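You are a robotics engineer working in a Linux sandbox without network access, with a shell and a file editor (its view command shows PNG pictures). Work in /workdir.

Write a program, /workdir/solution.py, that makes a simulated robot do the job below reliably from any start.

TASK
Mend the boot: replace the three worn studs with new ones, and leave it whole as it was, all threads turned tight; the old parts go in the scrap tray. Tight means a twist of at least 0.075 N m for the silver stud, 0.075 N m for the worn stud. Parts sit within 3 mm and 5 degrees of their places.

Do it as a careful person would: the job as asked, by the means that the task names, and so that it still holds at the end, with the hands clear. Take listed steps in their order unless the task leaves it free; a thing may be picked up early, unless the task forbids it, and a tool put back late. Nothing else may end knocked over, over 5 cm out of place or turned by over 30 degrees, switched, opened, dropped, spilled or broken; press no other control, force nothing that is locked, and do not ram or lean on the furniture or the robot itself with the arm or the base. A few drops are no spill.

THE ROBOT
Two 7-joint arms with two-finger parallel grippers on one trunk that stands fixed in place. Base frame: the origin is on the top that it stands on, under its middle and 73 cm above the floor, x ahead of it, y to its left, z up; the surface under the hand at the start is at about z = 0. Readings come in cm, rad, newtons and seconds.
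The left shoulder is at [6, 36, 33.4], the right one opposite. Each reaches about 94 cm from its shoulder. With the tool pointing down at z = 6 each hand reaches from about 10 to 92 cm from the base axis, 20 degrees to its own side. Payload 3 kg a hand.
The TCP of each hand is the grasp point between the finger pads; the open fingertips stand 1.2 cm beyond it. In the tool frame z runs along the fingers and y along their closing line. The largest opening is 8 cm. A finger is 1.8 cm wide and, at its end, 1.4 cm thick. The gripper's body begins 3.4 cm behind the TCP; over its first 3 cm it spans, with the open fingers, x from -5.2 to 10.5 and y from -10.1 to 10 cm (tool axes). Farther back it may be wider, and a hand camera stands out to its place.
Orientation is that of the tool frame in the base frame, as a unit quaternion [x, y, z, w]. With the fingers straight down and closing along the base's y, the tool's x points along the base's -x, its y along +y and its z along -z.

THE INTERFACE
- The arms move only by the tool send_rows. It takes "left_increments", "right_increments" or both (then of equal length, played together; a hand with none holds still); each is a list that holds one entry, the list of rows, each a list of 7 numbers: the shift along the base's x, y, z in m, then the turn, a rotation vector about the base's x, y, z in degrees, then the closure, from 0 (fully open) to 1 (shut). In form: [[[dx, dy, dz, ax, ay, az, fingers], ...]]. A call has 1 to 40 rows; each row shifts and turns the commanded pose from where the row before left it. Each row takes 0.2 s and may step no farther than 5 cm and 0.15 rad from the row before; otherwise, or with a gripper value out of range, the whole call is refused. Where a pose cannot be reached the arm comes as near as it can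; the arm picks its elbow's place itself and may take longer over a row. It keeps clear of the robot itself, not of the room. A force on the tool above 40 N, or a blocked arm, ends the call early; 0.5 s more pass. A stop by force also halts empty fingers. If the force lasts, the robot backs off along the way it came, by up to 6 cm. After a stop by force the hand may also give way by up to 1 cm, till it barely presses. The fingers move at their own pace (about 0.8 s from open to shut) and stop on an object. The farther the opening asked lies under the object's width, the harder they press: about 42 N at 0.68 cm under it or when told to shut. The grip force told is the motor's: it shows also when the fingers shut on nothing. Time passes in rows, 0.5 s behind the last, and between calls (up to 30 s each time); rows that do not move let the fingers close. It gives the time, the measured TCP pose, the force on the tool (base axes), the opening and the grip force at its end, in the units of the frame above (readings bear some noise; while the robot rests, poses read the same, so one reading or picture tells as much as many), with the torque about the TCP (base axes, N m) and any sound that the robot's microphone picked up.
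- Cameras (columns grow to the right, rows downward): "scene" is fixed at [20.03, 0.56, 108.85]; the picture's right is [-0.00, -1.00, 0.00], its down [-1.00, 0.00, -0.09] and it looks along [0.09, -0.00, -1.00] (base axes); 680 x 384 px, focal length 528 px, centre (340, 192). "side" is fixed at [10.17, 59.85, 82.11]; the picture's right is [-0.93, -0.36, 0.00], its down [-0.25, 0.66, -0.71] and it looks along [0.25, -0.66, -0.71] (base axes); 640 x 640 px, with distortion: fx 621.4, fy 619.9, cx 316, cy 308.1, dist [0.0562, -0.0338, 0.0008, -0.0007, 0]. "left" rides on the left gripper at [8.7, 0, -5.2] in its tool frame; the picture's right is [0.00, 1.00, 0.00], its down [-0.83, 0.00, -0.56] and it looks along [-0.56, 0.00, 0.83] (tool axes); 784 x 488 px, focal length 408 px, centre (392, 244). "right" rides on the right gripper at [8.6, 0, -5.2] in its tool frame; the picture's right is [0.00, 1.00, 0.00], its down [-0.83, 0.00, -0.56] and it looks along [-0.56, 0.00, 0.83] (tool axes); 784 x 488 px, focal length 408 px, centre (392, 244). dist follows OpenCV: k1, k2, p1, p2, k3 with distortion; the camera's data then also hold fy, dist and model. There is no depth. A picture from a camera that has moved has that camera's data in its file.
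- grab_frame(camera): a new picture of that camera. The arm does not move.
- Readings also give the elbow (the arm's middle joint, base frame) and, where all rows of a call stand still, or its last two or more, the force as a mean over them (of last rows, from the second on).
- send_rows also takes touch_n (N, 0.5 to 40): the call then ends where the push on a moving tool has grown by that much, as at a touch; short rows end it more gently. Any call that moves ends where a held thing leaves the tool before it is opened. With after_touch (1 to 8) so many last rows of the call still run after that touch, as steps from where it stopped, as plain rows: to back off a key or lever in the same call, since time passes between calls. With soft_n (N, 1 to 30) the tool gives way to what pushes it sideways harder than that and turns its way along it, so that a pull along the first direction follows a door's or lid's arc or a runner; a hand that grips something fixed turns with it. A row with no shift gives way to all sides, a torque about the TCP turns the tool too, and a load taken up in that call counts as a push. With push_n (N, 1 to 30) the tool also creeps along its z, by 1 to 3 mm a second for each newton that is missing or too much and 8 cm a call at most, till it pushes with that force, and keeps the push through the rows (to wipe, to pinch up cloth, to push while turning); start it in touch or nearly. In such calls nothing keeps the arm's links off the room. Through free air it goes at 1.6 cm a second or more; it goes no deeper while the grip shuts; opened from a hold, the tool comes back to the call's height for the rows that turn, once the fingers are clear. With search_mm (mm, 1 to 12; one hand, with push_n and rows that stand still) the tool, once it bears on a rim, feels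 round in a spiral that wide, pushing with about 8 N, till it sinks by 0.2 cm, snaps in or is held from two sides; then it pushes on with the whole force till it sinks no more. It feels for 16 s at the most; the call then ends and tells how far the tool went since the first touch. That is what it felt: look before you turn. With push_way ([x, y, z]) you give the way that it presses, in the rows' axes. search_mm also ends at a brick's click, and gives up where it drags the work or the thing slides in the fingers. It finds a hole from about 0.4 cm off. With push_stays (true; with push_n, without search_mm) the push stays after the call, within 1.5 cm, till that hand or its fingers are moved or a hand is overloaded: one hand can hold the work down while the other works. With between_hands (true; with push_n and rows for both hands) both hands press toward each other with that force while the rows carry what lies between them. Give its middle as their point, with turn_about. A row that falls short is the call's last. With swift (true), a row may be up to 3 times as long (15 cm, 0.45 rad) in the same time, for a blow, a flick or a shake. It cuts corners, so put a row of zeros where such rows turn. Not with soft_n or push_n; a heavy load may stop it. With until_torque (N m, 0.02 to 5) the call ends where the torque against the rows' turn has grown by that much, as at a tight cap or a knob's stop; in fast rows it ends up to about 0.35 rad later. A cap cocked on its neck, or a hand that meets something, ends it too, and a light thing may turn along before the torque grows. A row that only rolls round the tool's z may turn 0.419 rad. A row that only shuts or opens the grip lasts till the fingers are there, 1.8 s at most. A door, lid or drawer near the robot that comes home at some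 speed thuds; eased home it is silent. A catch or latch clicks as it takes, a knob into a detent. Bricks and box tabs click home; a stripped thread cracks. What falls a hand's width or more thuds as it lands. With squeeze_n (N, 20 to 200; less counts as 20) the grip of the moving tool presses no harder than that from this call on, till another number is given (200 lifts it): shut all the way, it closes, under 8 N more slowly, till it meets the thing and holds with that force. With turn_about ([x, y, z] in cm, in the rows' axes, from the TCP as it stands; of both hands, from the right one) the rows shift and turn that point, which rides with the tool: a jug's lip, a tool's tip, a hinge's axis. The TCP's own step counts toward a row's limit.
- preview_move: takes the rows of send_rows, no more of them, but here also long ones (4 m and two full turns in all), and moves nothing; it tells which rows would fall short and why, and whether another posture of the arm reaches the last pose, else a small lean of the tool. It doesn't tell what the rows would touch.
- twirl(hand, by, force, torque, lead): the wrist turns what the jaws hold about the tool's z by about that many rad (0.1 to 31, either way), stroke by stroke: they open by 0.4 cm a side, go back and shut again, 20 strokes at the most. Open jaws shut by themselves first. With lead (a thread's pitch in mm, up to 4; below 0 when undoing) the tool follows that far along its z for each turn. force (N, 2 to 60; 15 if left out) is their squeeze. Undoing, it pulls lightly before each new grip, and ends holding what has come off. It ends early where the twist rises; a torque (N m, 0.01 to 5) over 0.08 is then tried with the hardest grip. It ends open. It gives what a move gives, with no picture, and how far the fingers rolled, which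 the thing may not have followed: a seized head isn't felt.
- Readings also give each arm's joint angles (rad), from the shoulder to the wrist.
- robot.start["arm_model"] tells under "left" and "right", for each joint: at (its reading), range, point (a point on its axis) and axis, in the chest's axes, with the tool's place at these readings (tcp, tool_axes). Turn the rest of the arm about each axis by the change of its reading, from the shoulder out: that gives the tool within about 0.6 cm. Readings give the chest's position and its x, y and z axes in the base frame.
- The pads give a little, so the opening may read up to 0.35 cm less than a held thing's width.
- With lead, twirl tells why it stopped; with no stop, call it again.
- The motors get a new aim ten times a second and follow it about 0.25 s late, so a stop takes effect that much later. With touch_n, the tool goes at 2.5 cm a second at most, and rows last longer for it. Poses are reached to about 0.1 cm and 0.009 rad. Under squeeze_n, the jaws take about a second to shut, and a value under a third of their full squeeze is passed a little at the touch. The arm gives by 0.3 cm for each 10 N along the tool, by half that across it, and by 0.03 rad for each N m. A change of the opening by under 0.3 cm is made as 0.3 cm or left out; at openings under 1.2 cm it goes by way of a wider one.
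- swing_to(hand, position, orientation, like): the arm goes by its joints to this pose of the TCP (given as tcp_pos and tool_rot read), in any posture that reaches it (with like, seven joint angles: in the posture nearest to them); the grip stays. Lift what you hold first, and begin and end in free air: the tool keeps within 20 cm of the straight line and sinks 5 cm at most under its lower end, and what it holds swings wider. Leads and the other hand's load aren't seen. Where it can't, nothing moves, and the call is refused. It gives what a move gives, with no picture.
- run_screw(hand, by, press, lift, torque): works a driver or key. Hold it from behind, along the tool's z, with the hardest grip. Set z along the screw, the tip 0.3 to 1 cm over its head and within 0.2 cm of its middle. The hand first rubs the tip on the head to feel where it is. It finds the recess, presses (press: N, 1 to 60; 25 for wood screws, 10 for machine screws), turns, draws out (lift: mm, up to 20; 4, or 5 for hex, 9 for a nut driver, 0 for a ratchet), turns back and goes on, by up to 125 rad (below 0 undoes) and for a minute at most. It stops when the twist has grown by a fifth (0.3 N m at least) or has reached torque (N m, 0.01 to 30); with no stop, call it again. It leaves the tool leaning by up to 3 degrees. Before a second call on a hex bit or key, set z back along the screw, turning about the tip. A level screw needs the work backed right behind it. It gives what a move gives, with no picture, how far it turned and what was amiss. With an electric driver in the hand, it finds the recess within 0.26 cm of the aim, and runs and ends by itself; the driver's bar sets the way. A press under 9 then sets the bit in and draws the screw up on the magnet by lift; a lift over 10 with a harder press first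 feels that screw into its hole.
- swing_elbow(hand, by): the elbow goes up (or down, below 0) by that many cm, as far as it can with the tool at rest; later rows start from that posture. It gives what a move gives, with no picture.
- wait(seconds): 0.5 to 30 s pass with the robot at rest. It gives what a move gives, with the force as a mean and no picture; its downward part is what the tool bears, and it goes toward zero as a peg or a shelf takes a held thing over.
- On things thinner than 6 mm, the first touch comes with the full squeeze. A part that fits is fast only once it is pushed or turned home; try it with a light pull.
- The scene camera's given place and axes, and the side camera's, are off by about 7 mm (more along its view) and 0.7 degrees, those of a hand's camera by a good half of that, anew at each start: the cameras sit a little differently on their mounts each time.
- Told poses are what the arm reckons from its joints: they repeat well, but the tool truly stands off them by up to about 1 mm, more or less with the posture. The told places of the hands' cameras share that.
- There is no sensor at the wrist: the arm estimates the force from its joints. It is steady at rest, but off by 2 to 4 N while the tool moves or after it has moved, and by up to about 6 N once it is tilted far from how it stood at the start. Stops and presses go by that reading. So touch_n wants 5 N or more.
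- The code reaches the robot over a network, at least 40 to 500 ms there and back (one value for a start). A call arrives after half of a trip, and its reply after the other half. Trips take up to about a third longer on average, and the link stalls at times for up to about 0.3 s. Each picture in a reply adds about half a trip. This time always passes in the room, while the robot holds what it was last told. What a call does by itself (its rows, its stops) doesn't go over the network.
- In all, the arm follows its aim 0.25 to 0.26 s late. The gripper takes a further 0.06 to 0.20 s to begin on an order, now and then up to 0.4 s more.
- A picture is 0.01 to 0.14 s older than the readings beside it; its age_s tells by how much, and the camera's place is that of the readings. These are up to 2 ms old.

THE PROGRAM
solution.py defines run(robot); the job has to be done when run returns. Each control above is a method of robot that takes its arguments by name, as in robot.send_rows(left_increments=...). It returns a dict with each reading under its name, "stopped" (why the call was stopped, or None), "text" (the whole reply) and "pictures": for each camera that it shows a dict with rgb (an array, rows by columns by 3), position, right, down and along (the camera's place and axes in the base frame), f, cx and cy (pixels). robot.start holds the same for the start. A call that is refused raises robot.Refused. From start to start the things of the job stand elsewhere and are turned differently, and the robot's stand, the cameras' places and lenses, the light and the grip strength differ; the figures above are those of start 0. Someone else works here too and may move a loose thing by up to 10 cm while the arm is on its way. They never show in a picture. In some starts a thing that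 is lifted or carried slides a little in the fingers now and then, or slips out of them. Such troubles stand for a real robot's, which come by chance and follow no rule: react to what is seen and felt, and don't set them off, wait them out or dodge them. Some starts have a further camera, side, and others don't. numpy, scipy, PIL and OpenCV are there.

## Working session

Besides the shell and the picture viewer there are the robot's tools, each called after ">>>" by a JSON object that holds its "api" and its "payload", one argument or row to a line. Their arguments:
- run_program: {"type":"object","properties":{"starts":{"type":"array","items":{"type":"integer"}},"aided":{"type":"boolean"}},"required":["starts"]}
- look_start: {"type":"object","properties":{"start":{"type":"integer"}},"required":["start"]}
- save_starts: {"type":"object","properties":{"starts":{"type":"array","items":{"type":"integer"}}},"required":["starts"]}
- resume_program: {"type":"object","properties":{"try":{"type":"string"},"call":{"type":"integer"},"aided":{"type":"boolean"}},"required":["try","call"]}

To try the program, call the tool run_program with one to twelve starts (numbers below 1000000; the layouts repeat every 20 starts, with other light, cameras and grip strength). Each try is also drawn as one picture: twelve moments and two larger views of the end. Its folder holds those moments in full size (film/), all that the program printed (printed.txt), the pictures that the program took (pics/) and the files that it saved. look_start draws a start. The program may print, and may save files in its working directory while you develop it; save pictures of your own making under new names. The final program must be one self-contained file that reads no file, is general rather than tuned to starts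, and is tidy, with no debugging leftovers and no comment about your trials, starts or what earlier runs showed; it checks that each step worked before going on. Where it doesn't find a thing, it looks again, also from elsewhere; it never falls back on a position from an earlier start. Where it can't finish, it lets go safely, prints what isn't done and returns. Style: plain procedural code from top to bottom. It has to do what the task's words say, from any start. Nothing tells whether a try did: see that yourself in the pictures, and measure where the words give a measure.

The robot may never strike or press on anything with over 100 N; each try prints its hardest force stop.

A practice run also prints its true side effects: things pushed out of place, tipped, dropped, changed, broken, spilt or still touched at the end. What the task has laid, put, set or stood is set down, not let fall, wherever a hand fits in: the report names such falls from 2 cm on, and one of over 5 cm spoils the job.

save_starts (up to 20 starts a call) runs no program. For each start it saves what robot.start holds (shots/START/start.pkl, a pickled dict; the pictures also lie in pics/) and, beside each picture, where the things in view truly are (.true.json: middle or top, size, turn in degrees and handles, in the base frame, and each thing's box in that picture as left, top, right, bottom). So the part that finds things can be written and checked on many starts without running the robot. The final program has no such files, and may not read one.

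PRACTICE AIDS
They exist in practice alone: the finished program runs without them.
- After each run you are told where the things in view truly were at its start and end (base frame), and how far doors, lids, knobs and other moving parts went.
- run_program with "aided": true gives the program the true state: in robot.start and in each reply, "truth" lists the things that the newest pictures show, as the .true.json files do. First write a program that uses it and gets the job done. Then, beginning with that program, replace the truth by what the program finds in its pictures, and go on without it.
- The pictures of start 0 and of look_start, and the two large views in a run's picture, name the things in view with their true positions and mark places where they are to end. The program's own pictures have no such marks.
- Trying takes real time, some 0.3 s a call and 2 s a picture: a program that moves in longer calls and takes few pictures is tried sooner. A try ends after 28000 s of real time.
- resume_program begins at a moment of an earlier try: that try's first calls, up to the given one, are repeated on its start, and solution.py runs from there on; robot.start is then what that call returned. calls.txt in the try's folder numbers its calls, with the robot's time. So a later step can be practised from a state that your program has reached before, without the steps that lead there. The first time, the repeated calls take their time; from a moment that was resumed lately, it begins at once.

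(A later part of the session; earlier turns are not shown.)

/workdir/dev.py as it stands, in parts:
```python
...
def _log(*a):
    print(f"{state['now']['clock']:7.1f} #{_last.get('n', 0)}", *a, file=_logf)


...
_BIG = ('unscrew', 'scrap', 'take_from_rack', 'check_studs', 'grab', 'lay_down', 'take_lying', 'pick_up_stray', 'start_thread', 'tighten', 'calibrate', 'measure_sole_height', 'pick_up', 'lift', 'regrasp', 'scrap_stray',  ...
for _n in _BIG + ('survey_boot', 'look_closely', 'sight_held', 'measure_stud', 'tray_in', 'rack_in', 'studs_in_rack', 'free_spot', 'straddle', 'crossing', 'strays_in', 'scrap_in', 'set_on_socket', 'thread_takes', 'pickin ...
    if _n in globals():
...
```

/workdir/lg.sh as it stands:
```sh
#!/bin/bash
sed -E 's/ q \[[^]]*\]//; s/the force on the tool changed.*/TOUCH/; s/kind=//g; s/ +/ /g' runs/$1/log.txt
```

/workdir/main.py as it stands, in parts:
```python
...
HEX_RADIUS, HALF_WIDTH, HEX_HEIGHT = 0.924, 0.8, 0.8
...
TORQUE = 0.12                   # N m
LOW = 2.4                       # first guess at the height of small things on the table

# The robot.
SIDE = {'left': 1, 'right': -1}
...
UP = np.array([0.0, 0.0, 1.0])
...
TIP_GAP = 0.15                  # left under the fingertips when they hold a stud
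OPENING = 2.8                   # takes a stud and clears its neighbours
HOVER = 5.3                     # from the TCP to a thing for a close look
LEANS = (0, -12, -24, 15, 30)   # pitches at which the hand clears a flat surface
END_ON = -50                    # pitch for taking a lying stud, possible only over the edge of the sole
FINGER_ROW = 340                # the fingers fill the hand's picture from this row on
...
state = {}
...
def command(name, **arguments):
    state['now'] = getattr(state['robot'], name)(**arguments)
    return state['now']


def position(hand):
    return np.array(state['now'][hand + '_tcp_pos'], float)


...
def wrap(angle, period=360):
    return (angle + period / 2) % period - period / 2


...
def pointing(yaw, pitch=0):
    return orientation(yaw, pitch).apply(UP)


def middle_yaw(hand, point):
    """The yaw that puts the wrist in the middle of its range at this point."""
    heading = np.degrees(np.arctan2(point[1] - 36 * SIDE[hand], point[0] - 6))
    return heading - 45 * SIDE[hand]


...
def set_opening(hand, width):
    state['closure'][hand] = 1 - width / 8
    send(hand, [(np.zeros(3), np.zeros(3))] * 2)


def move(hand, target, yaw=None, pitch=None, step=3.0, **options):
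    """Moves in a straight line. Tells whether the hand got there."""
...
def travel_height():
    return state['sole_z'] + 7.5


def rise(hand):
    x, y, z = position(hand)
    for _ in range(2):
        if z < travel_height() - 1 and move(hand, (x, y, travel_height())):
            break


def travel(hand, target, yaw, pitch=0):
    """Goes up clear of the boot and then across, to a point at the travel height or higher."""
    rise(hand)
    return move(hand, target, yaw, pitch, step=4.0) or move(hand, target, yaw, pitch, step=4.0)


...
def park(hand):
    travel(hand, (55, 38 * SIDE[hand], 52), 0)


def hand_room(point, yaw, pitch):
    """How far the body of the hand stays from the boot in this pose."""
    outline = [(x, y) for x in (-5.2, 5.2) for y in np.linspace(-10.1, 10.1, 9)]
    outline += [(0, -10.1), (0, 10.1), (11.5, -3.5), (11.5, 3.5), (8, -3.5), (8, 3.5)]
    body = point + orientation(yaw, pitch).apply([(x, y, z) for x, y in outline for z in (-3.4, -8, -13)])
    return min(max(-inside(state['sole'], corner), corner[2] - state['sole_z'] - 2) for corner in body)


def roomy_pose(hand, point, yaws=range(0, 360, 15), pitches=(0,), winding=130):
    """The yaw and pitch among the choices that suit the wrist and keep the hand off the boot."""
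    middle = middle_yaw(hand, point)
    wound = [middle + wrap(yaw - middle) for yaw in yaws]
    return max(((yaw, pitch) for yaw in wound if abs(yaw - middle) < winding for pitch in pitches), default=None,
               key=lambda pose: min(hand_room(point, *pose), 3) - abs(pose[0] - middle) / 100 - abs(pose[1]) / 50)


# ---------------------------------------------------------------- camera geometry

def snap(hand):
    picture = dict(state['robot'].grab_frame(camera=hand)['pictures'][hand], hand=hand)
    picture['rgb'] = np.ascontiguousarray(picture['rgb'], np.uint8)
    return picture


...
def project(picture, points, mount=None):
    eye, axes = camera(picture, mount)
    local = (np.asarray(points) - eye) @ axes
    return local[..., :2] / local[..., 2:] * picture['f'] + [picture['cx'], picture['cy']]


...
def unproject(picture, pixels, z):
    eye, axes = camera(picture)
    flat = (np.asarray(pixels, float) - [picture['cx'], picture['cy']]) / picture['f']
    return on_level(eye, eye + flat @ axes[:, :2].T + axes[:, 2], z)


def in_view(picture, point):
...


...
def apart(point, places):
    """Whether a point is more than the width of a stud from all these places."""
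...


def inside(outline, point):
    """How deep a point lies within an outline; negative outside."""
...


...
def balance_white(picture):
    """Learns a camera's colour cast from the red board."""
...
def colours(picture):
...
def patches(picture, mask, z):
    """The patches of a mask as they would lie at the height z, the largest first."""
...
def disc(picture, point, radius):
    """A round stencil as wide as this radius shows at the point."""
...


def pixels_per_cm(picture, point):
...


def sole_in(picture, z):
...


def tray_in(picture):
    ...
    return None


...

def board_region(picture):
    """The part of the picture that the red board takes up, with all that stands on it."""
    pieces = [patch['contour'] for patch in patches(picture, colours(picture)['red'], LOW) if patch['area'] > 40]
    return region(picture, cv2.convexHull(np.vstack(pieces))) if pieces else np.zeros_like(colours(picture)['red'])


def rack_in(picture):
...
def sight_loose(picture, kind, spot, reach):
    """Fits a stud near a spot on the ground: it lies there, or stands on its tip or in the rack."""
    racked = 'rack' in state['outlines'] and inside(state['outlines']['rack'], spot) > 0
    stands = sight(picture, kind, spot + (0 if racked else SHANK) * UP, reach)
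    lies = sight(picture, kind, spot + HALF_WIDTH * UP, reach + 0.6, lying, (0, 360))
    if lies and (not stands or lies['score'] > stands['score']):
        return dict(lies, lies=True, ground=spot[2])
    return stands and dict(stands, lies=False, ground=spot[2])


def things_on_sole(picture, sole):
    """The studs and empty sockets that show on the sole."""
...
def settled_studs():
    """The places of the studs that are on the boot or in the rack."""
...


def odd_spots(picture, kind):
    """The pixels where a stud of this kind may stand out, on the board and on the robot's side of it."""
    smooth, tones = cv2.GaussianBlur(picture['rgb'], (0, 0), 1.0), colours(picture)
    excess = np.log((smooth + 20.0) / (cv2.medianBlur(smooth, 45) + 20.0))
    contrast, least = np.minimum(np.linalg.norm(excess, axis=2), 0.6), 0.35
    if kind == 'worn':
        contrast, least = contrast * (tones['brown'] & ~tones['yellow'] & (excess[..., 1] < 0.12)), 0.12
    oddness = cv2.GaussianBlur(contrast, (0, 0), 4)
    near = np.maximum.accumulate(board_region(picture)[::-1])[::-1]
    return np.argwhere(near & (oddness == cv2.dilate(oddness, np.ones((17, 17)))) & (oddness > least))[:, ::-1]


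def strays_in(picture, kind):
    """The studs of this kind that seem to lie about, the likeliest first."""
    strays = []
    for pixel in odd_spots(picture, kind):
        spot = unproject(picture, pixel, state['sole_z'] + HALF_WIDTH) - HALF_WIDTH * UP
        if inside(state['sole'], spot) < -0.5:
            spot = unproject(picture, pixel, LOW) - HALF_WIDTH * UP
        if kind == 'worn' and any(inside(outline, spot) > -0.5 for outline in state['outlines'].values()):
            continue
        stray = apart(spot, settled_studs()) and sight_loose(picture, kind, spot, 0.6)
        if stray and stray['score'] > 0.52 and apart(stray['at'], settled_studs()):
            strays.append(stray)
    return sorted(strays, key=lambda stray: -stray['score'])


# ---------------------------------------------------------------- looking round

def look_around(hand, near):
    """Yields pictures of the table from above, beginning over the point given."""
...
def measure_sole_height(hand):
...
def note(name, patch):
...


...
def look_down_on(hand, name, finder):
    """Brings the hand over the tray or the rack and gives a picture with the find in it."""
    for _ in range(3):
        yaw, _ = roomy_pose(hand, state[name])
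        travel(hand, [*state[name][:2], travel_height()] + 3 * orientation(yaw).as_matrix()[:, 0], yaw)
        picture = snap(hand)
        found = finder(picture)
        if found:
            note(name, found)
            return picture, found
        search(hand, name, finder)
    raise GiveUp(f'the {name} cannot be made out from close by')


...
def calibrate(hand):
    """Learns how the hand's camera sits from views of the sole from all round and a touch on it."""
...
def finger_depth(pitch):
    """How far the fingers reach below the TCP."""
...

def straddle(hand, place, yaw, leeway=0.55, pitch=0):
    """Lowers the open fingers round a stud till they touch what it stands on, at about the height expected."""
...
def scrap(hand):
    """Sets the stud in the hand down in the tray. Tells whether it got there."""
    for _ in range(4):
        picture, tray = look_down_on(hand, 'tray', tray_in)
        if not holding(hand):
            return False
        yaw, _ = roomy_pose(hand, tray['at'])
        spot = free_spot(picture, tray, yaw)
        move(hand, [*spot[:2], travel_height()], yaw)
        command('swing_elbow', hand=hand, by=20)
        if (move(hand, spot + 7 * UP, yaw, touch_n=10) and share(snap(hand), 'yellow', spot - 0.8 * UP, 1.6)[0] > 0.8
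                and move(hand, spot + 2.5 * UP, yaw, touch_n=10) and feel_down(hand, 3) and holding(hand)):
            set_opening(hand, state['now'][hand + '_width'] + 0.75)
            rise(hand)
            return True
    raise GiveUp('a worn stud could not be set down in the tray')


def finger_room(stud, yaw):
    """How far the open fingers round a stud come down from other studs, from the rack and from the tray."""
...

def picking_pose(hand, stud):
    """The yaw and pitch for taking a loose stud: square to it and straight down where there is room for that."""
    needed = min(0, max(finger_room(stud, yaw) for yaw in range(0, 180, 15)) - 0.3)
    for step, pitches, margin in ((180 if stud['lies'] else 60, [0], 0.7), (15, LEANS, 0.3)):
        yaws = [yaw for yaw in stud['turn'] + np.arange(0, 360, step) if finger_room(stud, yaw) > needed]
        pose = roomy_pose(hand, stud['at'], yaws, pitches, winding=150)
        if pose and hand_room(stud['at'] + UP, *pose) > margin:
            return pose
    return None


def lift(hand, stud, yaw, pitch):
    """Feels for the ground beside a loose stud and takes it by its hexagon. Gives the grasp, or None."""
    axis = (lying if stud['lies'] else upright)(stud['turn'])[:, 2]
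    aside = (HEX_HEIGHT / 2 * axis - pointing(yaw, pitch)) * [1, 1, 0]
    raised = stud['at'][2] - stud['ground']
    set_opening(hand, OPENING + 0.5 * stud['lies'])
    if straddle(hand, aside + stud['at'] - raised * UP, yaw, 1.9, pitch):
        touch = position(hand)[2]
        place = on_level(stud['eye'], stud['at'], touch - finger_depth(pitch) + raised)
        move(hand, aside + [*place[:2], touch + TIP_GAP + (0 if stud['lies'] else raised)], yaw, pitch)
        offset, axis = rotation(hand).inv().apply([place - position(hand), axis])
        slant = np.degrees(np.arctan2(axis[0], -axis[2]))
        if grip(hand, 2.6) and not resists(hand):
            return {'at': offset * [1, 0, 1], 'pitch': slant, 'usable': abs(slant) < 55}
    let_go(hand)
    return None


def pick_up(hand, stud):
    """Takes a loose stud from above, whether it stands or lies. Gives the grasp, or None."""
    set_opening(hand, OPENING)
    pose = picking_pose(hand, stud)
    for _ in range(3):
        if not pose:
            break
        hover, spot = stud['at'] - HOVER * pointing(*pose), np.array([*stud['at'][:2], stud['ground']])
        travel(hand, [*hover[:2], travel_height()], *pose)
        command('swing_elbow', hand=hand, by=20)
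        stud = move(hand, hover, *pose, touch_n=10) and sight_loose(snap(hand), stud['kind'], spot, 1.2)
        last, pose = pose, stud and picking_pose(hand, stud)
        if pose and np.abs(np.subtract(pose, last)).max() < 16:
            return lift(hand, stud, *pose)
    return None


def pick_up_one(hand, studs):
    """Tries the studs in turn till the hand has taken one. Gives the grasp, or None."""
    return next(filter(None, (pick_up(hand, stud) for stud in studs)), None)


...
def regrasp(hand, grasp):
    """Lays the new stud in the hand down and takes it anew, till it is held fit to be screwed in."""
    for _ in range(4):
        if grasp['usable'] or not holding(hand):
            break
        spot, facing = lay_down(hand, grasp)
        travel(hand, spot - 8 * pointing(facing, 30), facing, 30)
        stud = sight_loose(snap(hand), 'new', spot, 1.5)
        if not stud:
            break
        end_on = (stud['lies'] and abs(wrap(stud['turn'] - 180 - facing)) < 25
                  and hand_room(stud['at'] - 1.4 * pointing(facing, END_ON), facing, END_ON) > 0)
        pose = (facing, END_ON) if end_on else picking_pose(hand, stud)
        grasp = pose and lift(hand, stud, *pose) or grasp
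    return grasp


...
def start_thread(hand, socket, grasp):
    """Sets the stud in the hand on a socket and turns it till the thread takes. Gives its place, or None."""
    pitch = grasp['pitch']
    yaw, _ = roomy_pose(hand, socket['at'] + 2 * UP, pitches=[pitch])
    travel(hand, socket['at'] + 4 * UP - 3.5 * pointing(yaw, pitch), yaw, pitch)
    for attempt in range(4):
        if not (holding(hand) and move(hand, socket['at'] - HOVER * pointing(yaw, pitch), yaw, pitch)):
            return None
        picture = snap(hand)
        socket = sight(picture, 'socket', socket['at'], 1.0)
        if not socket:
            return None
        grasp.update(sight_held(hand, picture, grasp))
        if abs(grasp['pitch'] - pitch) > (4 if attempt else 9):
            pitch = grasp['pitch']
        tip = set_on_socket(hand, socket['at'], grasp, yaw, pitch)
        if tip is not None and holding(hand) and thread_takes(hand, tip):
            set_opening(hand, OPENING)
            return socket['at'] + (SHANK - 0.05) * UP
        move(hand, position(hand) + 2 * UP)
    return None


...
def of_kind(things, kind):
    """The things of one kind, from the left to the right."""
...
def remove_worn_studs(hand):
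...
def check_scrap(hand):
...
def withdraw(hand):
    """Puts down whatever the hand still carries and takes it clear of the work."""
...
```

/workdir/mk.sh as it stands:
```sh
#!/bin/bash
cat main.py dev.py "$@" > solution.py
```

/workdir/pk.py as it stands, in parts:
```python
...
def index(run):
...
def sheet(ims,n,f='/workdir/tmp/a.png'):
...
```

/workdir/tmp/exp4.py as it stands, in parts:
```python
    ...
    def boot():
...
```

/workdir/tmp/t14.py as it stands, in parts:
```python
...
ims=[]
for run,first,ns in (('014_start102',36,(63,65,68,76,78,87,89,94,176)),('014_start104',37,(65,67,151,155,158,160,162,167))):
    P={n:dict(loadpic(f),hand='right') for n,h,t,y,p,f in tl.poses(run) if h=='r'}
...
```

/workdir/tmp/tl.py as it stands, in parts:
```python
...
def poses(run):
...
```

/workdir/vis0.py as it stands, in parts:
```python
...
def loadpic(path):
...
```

View /workdir/tmp/a.png

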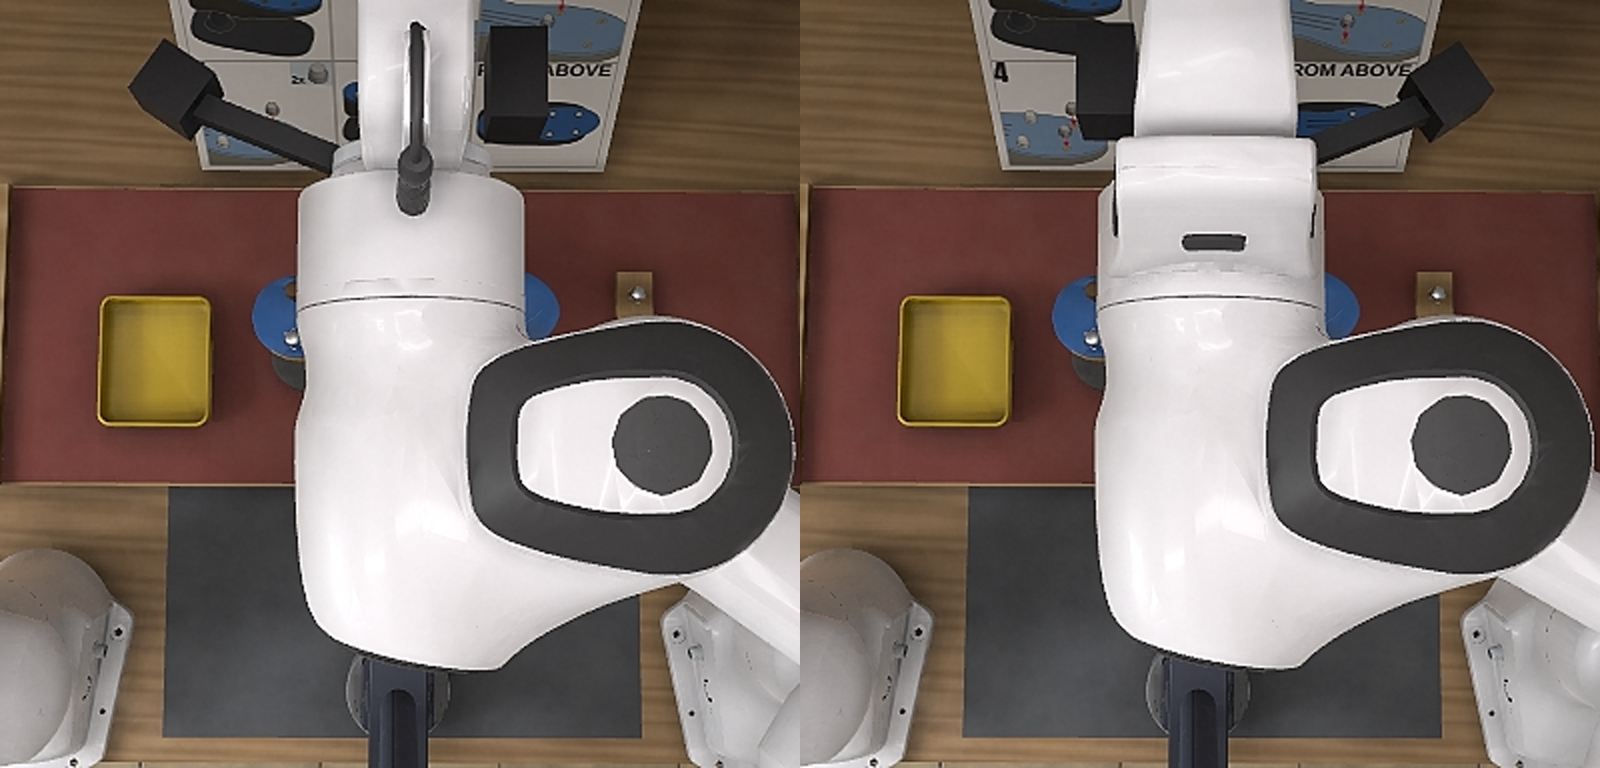

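View /workdir/tmp/b.png

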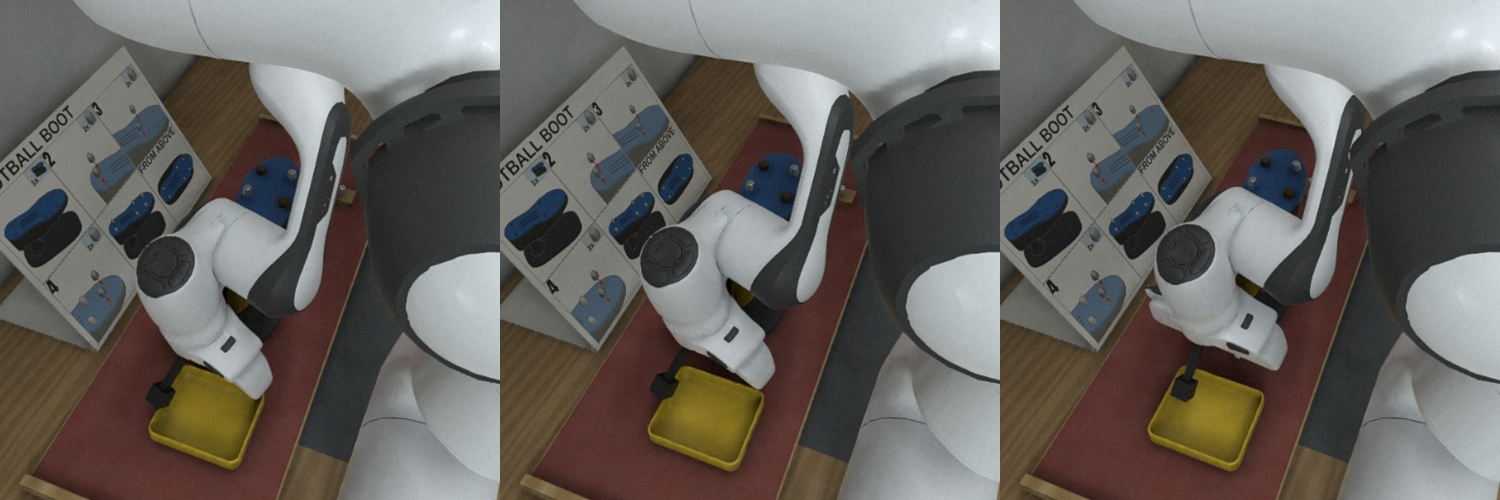

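```bash
cd /workdir && ./lg.sh 016_start0 | grep -E "TRUTH|TOUCH|40 N|force" | cut -c1-200 | head -12; cat > tmp/t15.py <<'EOF'
import sys; sys.path.insert(0,'/workdir'); sys.path.insert(0,'/workdir/tmp')
import main as M, numpy as np, cv2, pk,re,tl
from vis0 import loadpic
from main import *
np.set_printoptions(suppress=True,precision=2,linewidth=220)
ims=[];ms=[]
for run,first,ns,true in (('014_start102',36,(63,65,68,76,78,87,89,94),(34.0,17.0,2)),('014_start104',37,(65,67,151,155,158,160,162,167),(33.4,11.4,2))):
    P={n:dict(loadpic(f),hand='right') for n,h,t,y,p,f in tl.poses(run) if h=='r'}
    state.update(mount={'right':np.zeros(6)},gain={'right':np.ones(3)},sole_z=16.7,racked=[],outlines={})
    balance_white(P[first])
    for n in ns:
        p=P[n]; c=project(p,np.array(true)).round().astype(int)
        if not in_view(p,np.array(true)): continue
        T=colours(p); m=(T['brown']&~T['yellow']).astype(np.uint8)*255
        cut=lambda im: cv2.resize(cv2.copyMakeBorder(im,50,50,50,50,0)[c[1]+15:c[1]+85,c[0]+15:c[0]+85],None,fx=2.5,fy=2.5,interpolation=cv2.INTER_CUBIC)
        ims.append(np.vstack([cut(p['rgb'][:,:,::-1].copy()),cut(np.dstack([m,m,m|(T['yellow']*255).astype(np.uint8)]))]))
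        s=sight_loose(p,'worn',np.array([*true[:2],1.6]),0.8)
        print(run,n,s and (s['at'],round(float(s['score']),2),s['lies']))
pk.sheet(ims,7)
j=loadpic('start0/pics/000_side'); j['hand']='right'
for px in ((400,180),(500,200),(200,215)): print(unproject(j,px,0))
EOF
python tmp/t15.py
```

```text
 0.0 #1 TRUTH [('silver', [32.3, 9.3, 17.3], 0, -90.0), ('silver', [27.0, -24.0, 3.0], 0, -90.0), ('silver', [33.0, -24.0, 3.0], 0, -90.0), ('silver', [37.5, -3.3, 17.3], 0, -90.0), ('silver', [32.3, 
 16.9 #9 TRUTH [('mounte', [34.5, -0.4, 9.0], 0, -90.0), ('scrap ', [32.0, 24.5, 2.5], 0, -90.0), ('red wo', [35.0, -0.5, 1.2], 0, -90.0)]
 36.6 #14 TRUTH [('scrap ', [32.0, 25.1, 1.6], None, -90.0), ('scrap ', [32.0, 25.1, 2.4], 0, -90.0)]
 39.1 #15 TRUTH [('silver', [32.2, 9.1, 17.3], 0, -89.0), ('silver', [37.5, -3.5, 17.3], 0, -89.0), ('silver', [32.3, -9.3, 17.3], 0, -89.0), ('worn s', [36.5, 9.1, 17.0], 0, -89.0), ('worn s', [31.6,
 58.5 #25 TRUTH [('silver', [33.0, -24.0, 3.0], 0, -90.0)]
 58.5 #26 TRUTH [('scrap ', [32.0, 25.3, 2.5], 0, -90.0)]
 81.6 #33 TRUTH [('silver', [32.1, 7.9, 17.3], 0, -89.0), ('silver', [37.4, -4.6, 17.3], 0, -89.0), ('silver', [32.3, -10.5, 17.3], 0, -89.0), ('worn s', [36.4, 8.0, 17.0], 0, -89.0), ('worn s', [31.5
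 101.2 #43 TRUTH [('scrap ', [32.0, 25.3, 2.5], 0, -90.0)]
 124.2 #49 TRUTH [('silver', [31.9, 6.9, 17.3], 0, -88.0), ('silver', [37.4, -5.5, 17.3], 0, -88.0), ('silver', [32.4, -11.5, 17.3], 0, -88.0), ('worn s', [36.2, 7.0, 17.0], 0, -88.0), ('worn s', [31.
 143.4 #58 TRUTH [('scrap ', [32.0, 25.3, 2.5], 0, -90.0)]
 166.2 #64 TRUTH [('silver', [31.6, 6.0, 17.3], 0, -87.0), ('silver', [37.3, -6.3, 17.3], 0, -87.0), ('silver', [32.4, -12.4, 17.3], 0, -87.0), ('worn s', [35.9, 6.2, 17.0], 0, -87.0), ('worn s', [31.
 186.8 #74 TRUTH [('scrap ', [32.0, 25.3, 2.5], 0, -90.0)]
014_start102 63 (array([33.64, 18.67,  2.4 ]), 0.59, True)
014_start102 65 (array([33.89, 18.67,  2.4 ]), 0.59, True)
014_start102 68 None
014_start102 76 (array([33.87, 17.02,  2.2 ]), 0.52, False)
014_start102 78 (array([35.17, 16.85,  2.4 ]), 0.71, True)
014_start102 87 (array([33.84, 17.03,  2.2 ]), 0.59, False)
014_start102 89 (array([34.01, 15.74,  2.4 ]), 0.63, True)
014_start102 94 (array([33.85, 17.09,  2.2 ]), 0.52, False)
014_start104 65 None
014_start104 67 (array([33.43, 11.67,  2.2 ]), 0.62, False)
014_start104 151 None
014_start104 155 (array([33.24, 11.57,  2.2 ]), 0.54, False)
014_start104 158 (array([35.2 , 10.14,  2.4 ]), 0.7, True)
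014_start104 160 (array([33.4 , 11.58,  2.2 ]), 0.53, False)
014_start104 162 (array([32.96, 11.67,  2.4 ]), 0.67, True)
014_start104 167 (array([33.32, 11.59,  2.2 ]), 0.55, False)
[ 36.46 -64.26   0.  ]
[ 13.1  -64.52   0.  ]
[ 73.93 -35.15   0.  ]
```

View /workdir/tmp/a.png

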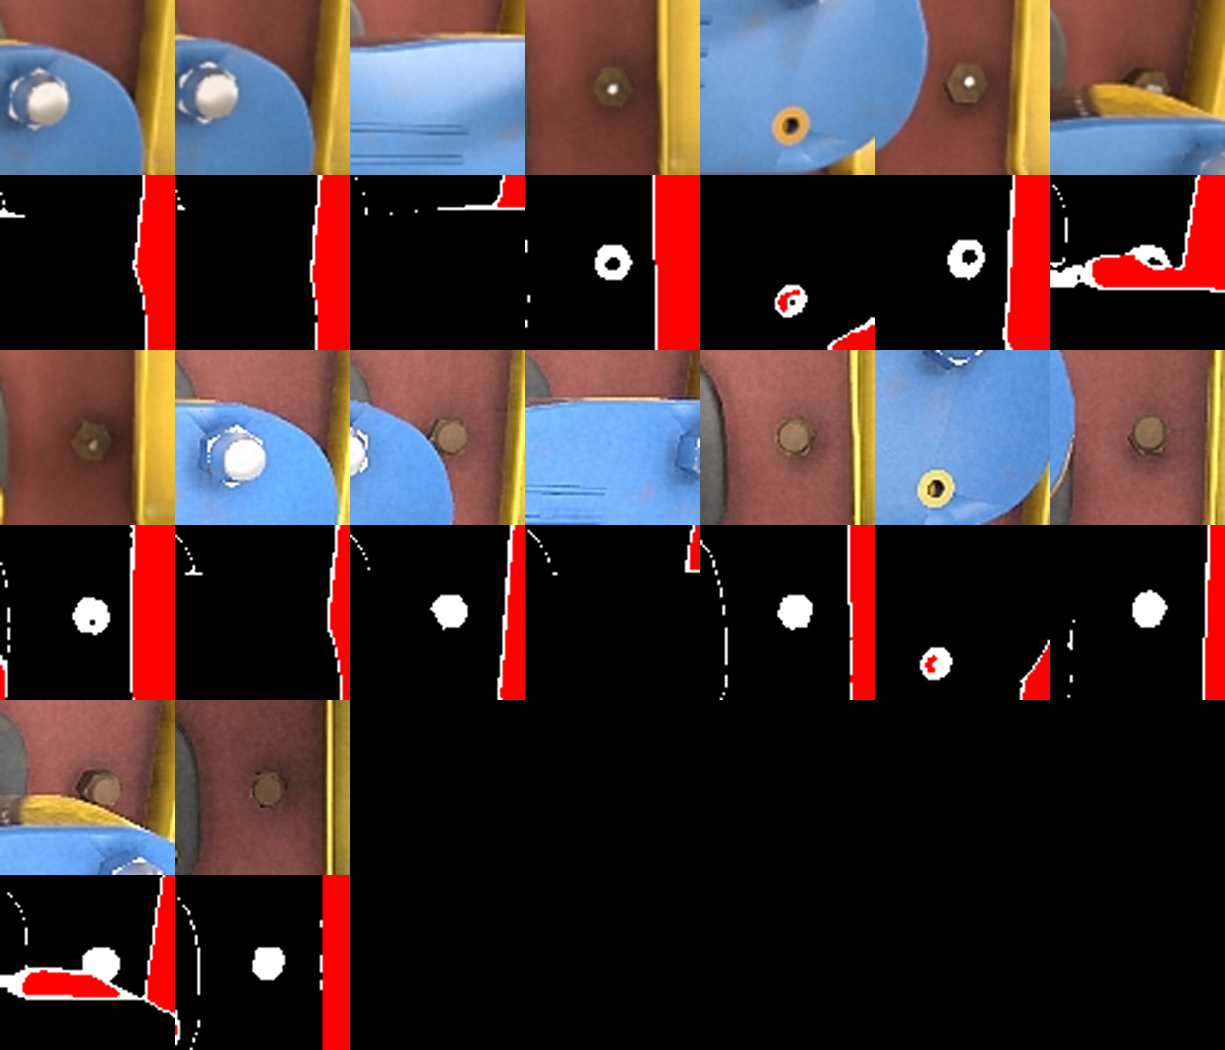

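```bash
cd /workdir && python - <<'EOF'
s=open('main.py').read()
def rep(a,b,n=1):
    global s
    assert s.count(a)==n,(a,s.count(a))
    s=s.replace(a,b)
def between(a,b,new):
    global s
    i=s.index(a); j=s.index(b,i)
    s=s[:i]+new+s[j:]

rep("LEANS = (0, -12, -24, 15, 30)   # pitches at which the hand clears a flat surface\n",
    "LEANS = (0, -8, -15, -20, -24)  # pitches at which the camera clears a flat surface\n")
rep("LOW = 2.4                       # first guess at the height of small things on the table\n",
    "LOW = 2.4                       # first guess at the height of small things on the table\nSTRAY_RANGE = 20                # how far from the boot a lost stud is looked for\n")
rep("HOVER = 5.3 ", "SHORTEST_REACH = 26             # nearer to its shoulder an arm is too cramped to work\nHOVER = 5.3 ")
rep('''def middle_yaw(hand, point):
    """The yaw that puts the wrist in the middle of its range at this point."""
    heading = np.degrees(np.arctan2(point[1] - 36 * SIDE[hand], point[0] - 6))
    return heading - 45 * SIDE[hand]
''','''def from_shoulder(hand, point):
    return np.array([point[0] - 6, point[1] - 36 * SIDE[hand]])


def middle_yaw(hand, point):
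    """The yaw that puts the wrist in the middle of its range at this point."""
    x, y = from_shoulder(hand, point)
    return np.degrees(np.arctan2(y, x)) - 45 * SIDE[hand]
''')
between("def roomy_pose(", "\n\n# ---------------------------------------------------------------- camera geometry",
'''def handy_yaws(hand, point, pitch=0, yaws=range(0, 360, 15), winding=130):
    """The yaws for which the wrist need not wind farther, those first that suit it and keep the hand off the boot."""
    middle = middle_yaw(hand, point)
    wound = [middle + wrap(yaw - middle) for yaw in yaws]
    return sorted((yaw for yaw in wound if abs(yaw - middle) < winding),
                  key=lambda yaw: abs(yaw - middle) / 100 - min(hand_room(point, yaw, pitch), 3))
''')
rep("yaw, _ = roomy_pose(hand, state[name])","yaw = handy_yaws(hand, state[name])[0]")
rep("yaw, _ = roomy_pose(hand, tray['at'])","yaw = handy_yaws(hand, tray['at'])[0]")
rep("yaw, _ = roomy_pose(hand, socket['at'] + 2 * UP, pitches=[pitch])","yaw = handy_yaws(hand, socket['at'] + 2 * UP, pitch)[0]")

rep('''def board_region(picture):''','''def brown_lumps(picture, z):
    """The brown patches that are more than fringes or specks, as they would lie at the height z."""
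    tones, middle = colours(picture), unproject(picture, (picture['cx'], picture['cy']), z)
    mask = (tones['brown'] & ~tones['yellow']).astype(np.uint8)
    cv2.fillPoly(mask, [contour for contour in cv2.findContours(mask, cv2.RETR_LIST, cv2.CHAIN_APPROX_NONE)[0]
                        if cv2.contourArea(contour) < pixels_per_cm(picture, middle) ** 2], 1)
    return patches(picture, cv2.morphologyEx(mask, cv2.MORPH_OPEN, disc(picture, middle, 0.4)), z)


def sight_lump(picture, spot, reach):
    """Finds a loose worn stud by its colour. It is about as long as wide, so it is taken to lie whatever its pose."""
    for lump in brown_lumps(picture, spot[2] + HALF_WIDTH):
        narrow, long = sorted(cv2.minAreaRect(lump['outline'])[1])
        if 1.3 < narrow and long < 3 and np.linalg.norm((lump['at'] - spot)[:2]) < reach + 0.6:
            return {'kind': 'worn', 'at': lump['at'] - [HEX_HEIGHT / 2, 0, 0], 'turn': 0, 'lies': True,
                    'ground': spot[2], 'score': lump['area'] / (narrow * long), 'eye': lump['eye']}
    return None


def board_region(picture):''')
rep('''    """Fits a stud near a spot on the ground: it lies there, or stands on its tip or in the rack."""
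''','''    """Fits a stud near a spot on the ground: it lies there, or stands on its tip or in the rack."""
    if kind == 'worn':
        return sight_lump(picture, spot, reach)
''')
between("def odd_spots(", "\n\n# ---------------------------------------------------------------- looking round",
'''def odd_spots(picture, kind):
    """The pixels where a stud of this kind may stand out, on the board and on the robot's side of it."""
    if kind == 'worn':
        return [project(picture, lump['at']) for lump in brown_lumps(picture, LOW)]
    smooth = cv2.GaussianBlur(picture['rgb'], (0, 0), 1.0)
    excess = np.log((smooth + 20.0) / (cv2.medianBlur(smooth, 45) + 20.0))
    oddness = cv2.GaussianBlur(np.minimum(np.linalg.norm(excess, axis=2), 0.6), (0, 0), 4)
    near = np.maximum.accumulate(board_region(picture)[::-1])[::-1]
    return np.argwhere(near & (oddness == cv2.dilate(oddness, np.ones((17, 17)))) & (oddness > 0.35))[:, ::-1]


def strays_in(picture, kind):
    """The studs of this kind that seem to lie about, the likeliest first."""
    strays = []
    for pixel in odd_spots(picture, kind):
        spot = unproject(picture, pixel, state['sole_z'] + HALF_WIDTH) - HALF_WIDTH * UP
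        if inside(state['sole'], spot) < 0.3:
            spot = unproject(picture, pixel, LOW) - HALF_WIDTH * UP
        put_away = kind == 'worn' and any(inside(outline, spot) > 0.3 for outline in state['outlines'].values())
        if put_away or inside(state['sole'], spot) < -STRAY_RANGE or not apart(spot, settled_studs()):
            continue
        stray = sight_loose(picture, kind, spot, 0.6)
        if stray and stray['score'] > 0.52 and apart(stray['at'], settled_studs()):
            strays.append(stray)
    return sorted(strays, key=lambda stray: -stray['score'])
''')
between("def picking_pose(", "def lift(",
'''def grip_point(stud, yaw, pitch):
    """The point on the ground over which the TCP has to be for the fingers to take a loose stud by its hexagon."""
    axis = (lying if stud['lies'] else upright)(stud['turn'])[:, 2]
    return np.array([*(stud['at'] + HEX_HEIGHT / 2 * axis - pointing(yaw, pitch))[:2], stud['ground']])


def picking_poses(hand, stud):
    """The yaws and pitches for taking a loose stud: square to it if there is room, else with the least lean."""
    if not stud or np.linalg.norm(from_shoulder(hand, stud['at'])) < SHORTEST_REACH:
        return []
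    needed = min(0, max(finger_room(stud, yaw) for yaw in range(0, 180, 15)) - 0.3)
    choices = [(0, 180 if stud['lies'] else 60, 130, 0.7), *((lean, 10, 165, 0.2) for lean in LEANS),
               (LEANS[-1], 10, 165, -0.4)]
    for pitch, step, winding, margin in choices:
        yaws = handy_yaws(hand, stud['at'], pitch, stud['turn'] + np.arange(0, 360, step), winding)
        poses = [(yaw, pitch) for yaw in yaws if finger_room(stud, yaw) > needed
                 and hand_room(grip_point(stud, yaw, pitch) + finger_depth(pitch) * UP, yaw, pitch) > margin]
        if poses:
            return poses
    return []


''')
rep('''    aside = (HEX_HEIGHT / 2 * axis - pointing(yaw, pitch)) * [1, 1, 0]
    raised = stud['at'][2] - stud['ground']
''','''    raised = stud['at'][2] - stud['ground']
''')
rep("if straddle(hand, aside + stud['at'] - raised * UP, yaw, 1.9, pitch):","if straddle(hand, grip_point(stud, yaw, pitch), yaw, 1.9, pitch):")
rep('''        move(hand, aside + [*place[:2], touch + TIP_GAP + (0 if stud['lies'] else raised)], yaw, pitch)
''','''        x, y, _ = grip_point(dict(stud, at=place), yaw, pitch)
        move(hand, (x, y, touch + TIP_GAP + (0 if stud['lies'] else raised)), yaw, pitch)
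''')
between("def pick_up(hand, stud):", "def pick_up_one(",
'''def pick_up(hand, stud):
    """Takes a loose stud from above, whether it stands or lies. Gives the grasp, or None."""
    set_opening(hand, OPENING)
    poses = picking_poses(hand, stud)
    for _ in range(3):
        if not poses:
            break
        view = poses[0]
        hover, spot = stud['at'] - HOVER * pointing(*view), np.array([*stud['at'][:2], stud['ground']])
        travel(hand, [*hover[:2], travel_height()], *view)
        command('swing_elbow', hand=hand, by=20)
        stud = move(hand, hover, *view, touch_n=10) and sight_loose(snap(hand), stud['kind'], spot, 1.2)
        poses = picking_poses(hand, stud)
        for pose in poses:
            if np.abs(np.subtract(pose, view)).max() < 21:
                return lift(hand, stud, *pose)
    return None


''')
rep('''        pose = (facing, END_ON) if end_on else picking_pose(hand, stud)
        grasp = pose and lift(hand, stud, *pose) or grasp
''','''        poses = [(facing, END_ON)] if end_on else picking_poses(hand, stud)
        grasp = poses and lift(hand, stud, *poses[0]) or grasp
''')
open('main.py','w').write(s)
EOF
sed -i "s/'picking_pose', 'sight_loose'/'picking_poses', 'sight_loose'/" dev.py
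cat > tmp/t14.py <<'EOF'
import sys; sys.path.insert(0,'/workdir'); sys.path.insert(0,'/workdir/tmp')
import main as M, numpy as np, cv2, pk,re,tl,time
from vis0 import loadpic
from main import *
np.set_printoptions(suppress=True,precision=1,linewidth=220)
ims=[]
for run,first,ns in (('014_start102',36,(63,65,68,76,78,87,89,94,176)),('014_start104',37,(65,67,151,155,158,160,162,167))):
    P={n:dict(loadpic(f),hand='right') for n,h,t,y,p,f in tl.poses(run) if h=='r'}
    state.update(mount={'right':np.zeros(6)},gain={'right':np.ones(3)},sole_z=16.7,racked=[],outlines={})
    p=P[first]; balance_white(p); sole=sole_in(p,16.7); state['sole']=cv2.convexHull(sole['outline']); state['seats']=things_on_sole(p,sole)
    of_kind(state['seats'],'worn')[0]['kind']='socket'; note('tray',tray_in(p)); note('rack',rack_in(p))
    print('sole',state['sole'][:,0].max(0),'tray',state['outlines']['tray'][:,0].min(0))
    for n in ns:
        p=P[n]; t=time.time(); S=strays_in(p,'worn')
        print(run,n,[(s['at'],round(float(s['score']),2),np.array(picking_poses('right',s)[:2]).round().tolist()) for s in S],round(time.time()-t,2))
EOF
python tmp/t14.py
```

```text
sole [39.4 13.2] tray [25.1 19. ]
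014_start102 63 [] 0.05
014_start102 65 [] 0.04
014_start102 68 [] 0.04
014_start102 76 [(array([33.5, 17. ,  2.4]), 0.84, [[270.0, -20.0], [260.0, -20.0]])] 0.1
014_start102 78 [] 0.05
014_start102 87 [(array([33.4, 17.1,  2.4]), 0.8, [[270.0, -20.0], [260.0, -20.0]])] 0.13
014_start102 89 [] 0.07
014_start102 94 [(array([33.5, 17.1,  2.4]), 0.78, [[270.0, -20.0], [260.0, -20.0]])] 0.13
014_start102 176 [] 0.07
sole [39.2  8.3] tray [25.3 14.2]
014_start104 65 [] 0.06
014_start104 67 [(array([32.9, 11.8,  2.4]), 0.77, [[270.0, -20.0]])] 0.12
014_start104 151 [] 0.04
014_start104 155 [(array([32.9, 11.7,  2.4]), 0.79, [[270.0, -20.0]])] 0.12
014_start104 158 [] 0.04
014_start104 160 [(array([32.9, 11.8,  2.4]), 0.82, [[270.0, -20.0]])] 0.14
014_start104 162 [(array([32.9, 11.8,  2.4]), 0.78, [[270.0, -20.0]])] 0.17
014_start104 167 [(array([32.9, 11.7,  2.4]), 0.79, [[270.0, -24.0]])] 0.2
```

```bash
cd /workdir && cat > tmp/exp5.py <<'EOF'


# right hand only: each worn stud is let go at a random place, mostly over the gap between heel and tray
_rng = [None]
_unscrew = unscrew
_count = [0]


def unscrew(hand, *a):
    r = _unscrew(hand, *a)
    if r:
        rise(hand)
        heel = state['sole'][:, 0, 1].max()
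        g = _rng[0]
        xy = (g.uniform(32, 36), heel + g.uniform(3.0, 5.3)) if _count[0] < 2 else (g.uniform(29, 38), heel + g.uniform(-22, 5.5))
        _count[0] += 1
        move(hand, (*xy, travel_height()))
        set_opening(hand, 2.1); command('wait', seconds=2); set_opening(hand, 0)
        _log('SLIP', hand, position(hand), 'heel', heel)
    return r


def dev_run(robot):
    _rng[0] = np.random.default_rng(int(robot.start['pictures']['left']['rgb'].sum() % 100000))
    state.update(robot=robot, now=robot.start, sole_z=28.0, seats=[], racked=[], tight=[], outlines={},
                 closure={hand: 0.0 for hand in SIDE}, mount={hand: np.zeros(6) for hand in SIDE},
                 gain={hand: np.ones(3) for hand in SIDE})
    park('left')
    try:
        measure_sole_height('right'); calibrate('right'); remove_worn_studs('right'); check_scrap('right')
    except GiveUp as e:
        print('GiveUp', e)
    withdraw('right')
EOF
./mk.sh tmp/exp5.py
```

```text
(no output)
```

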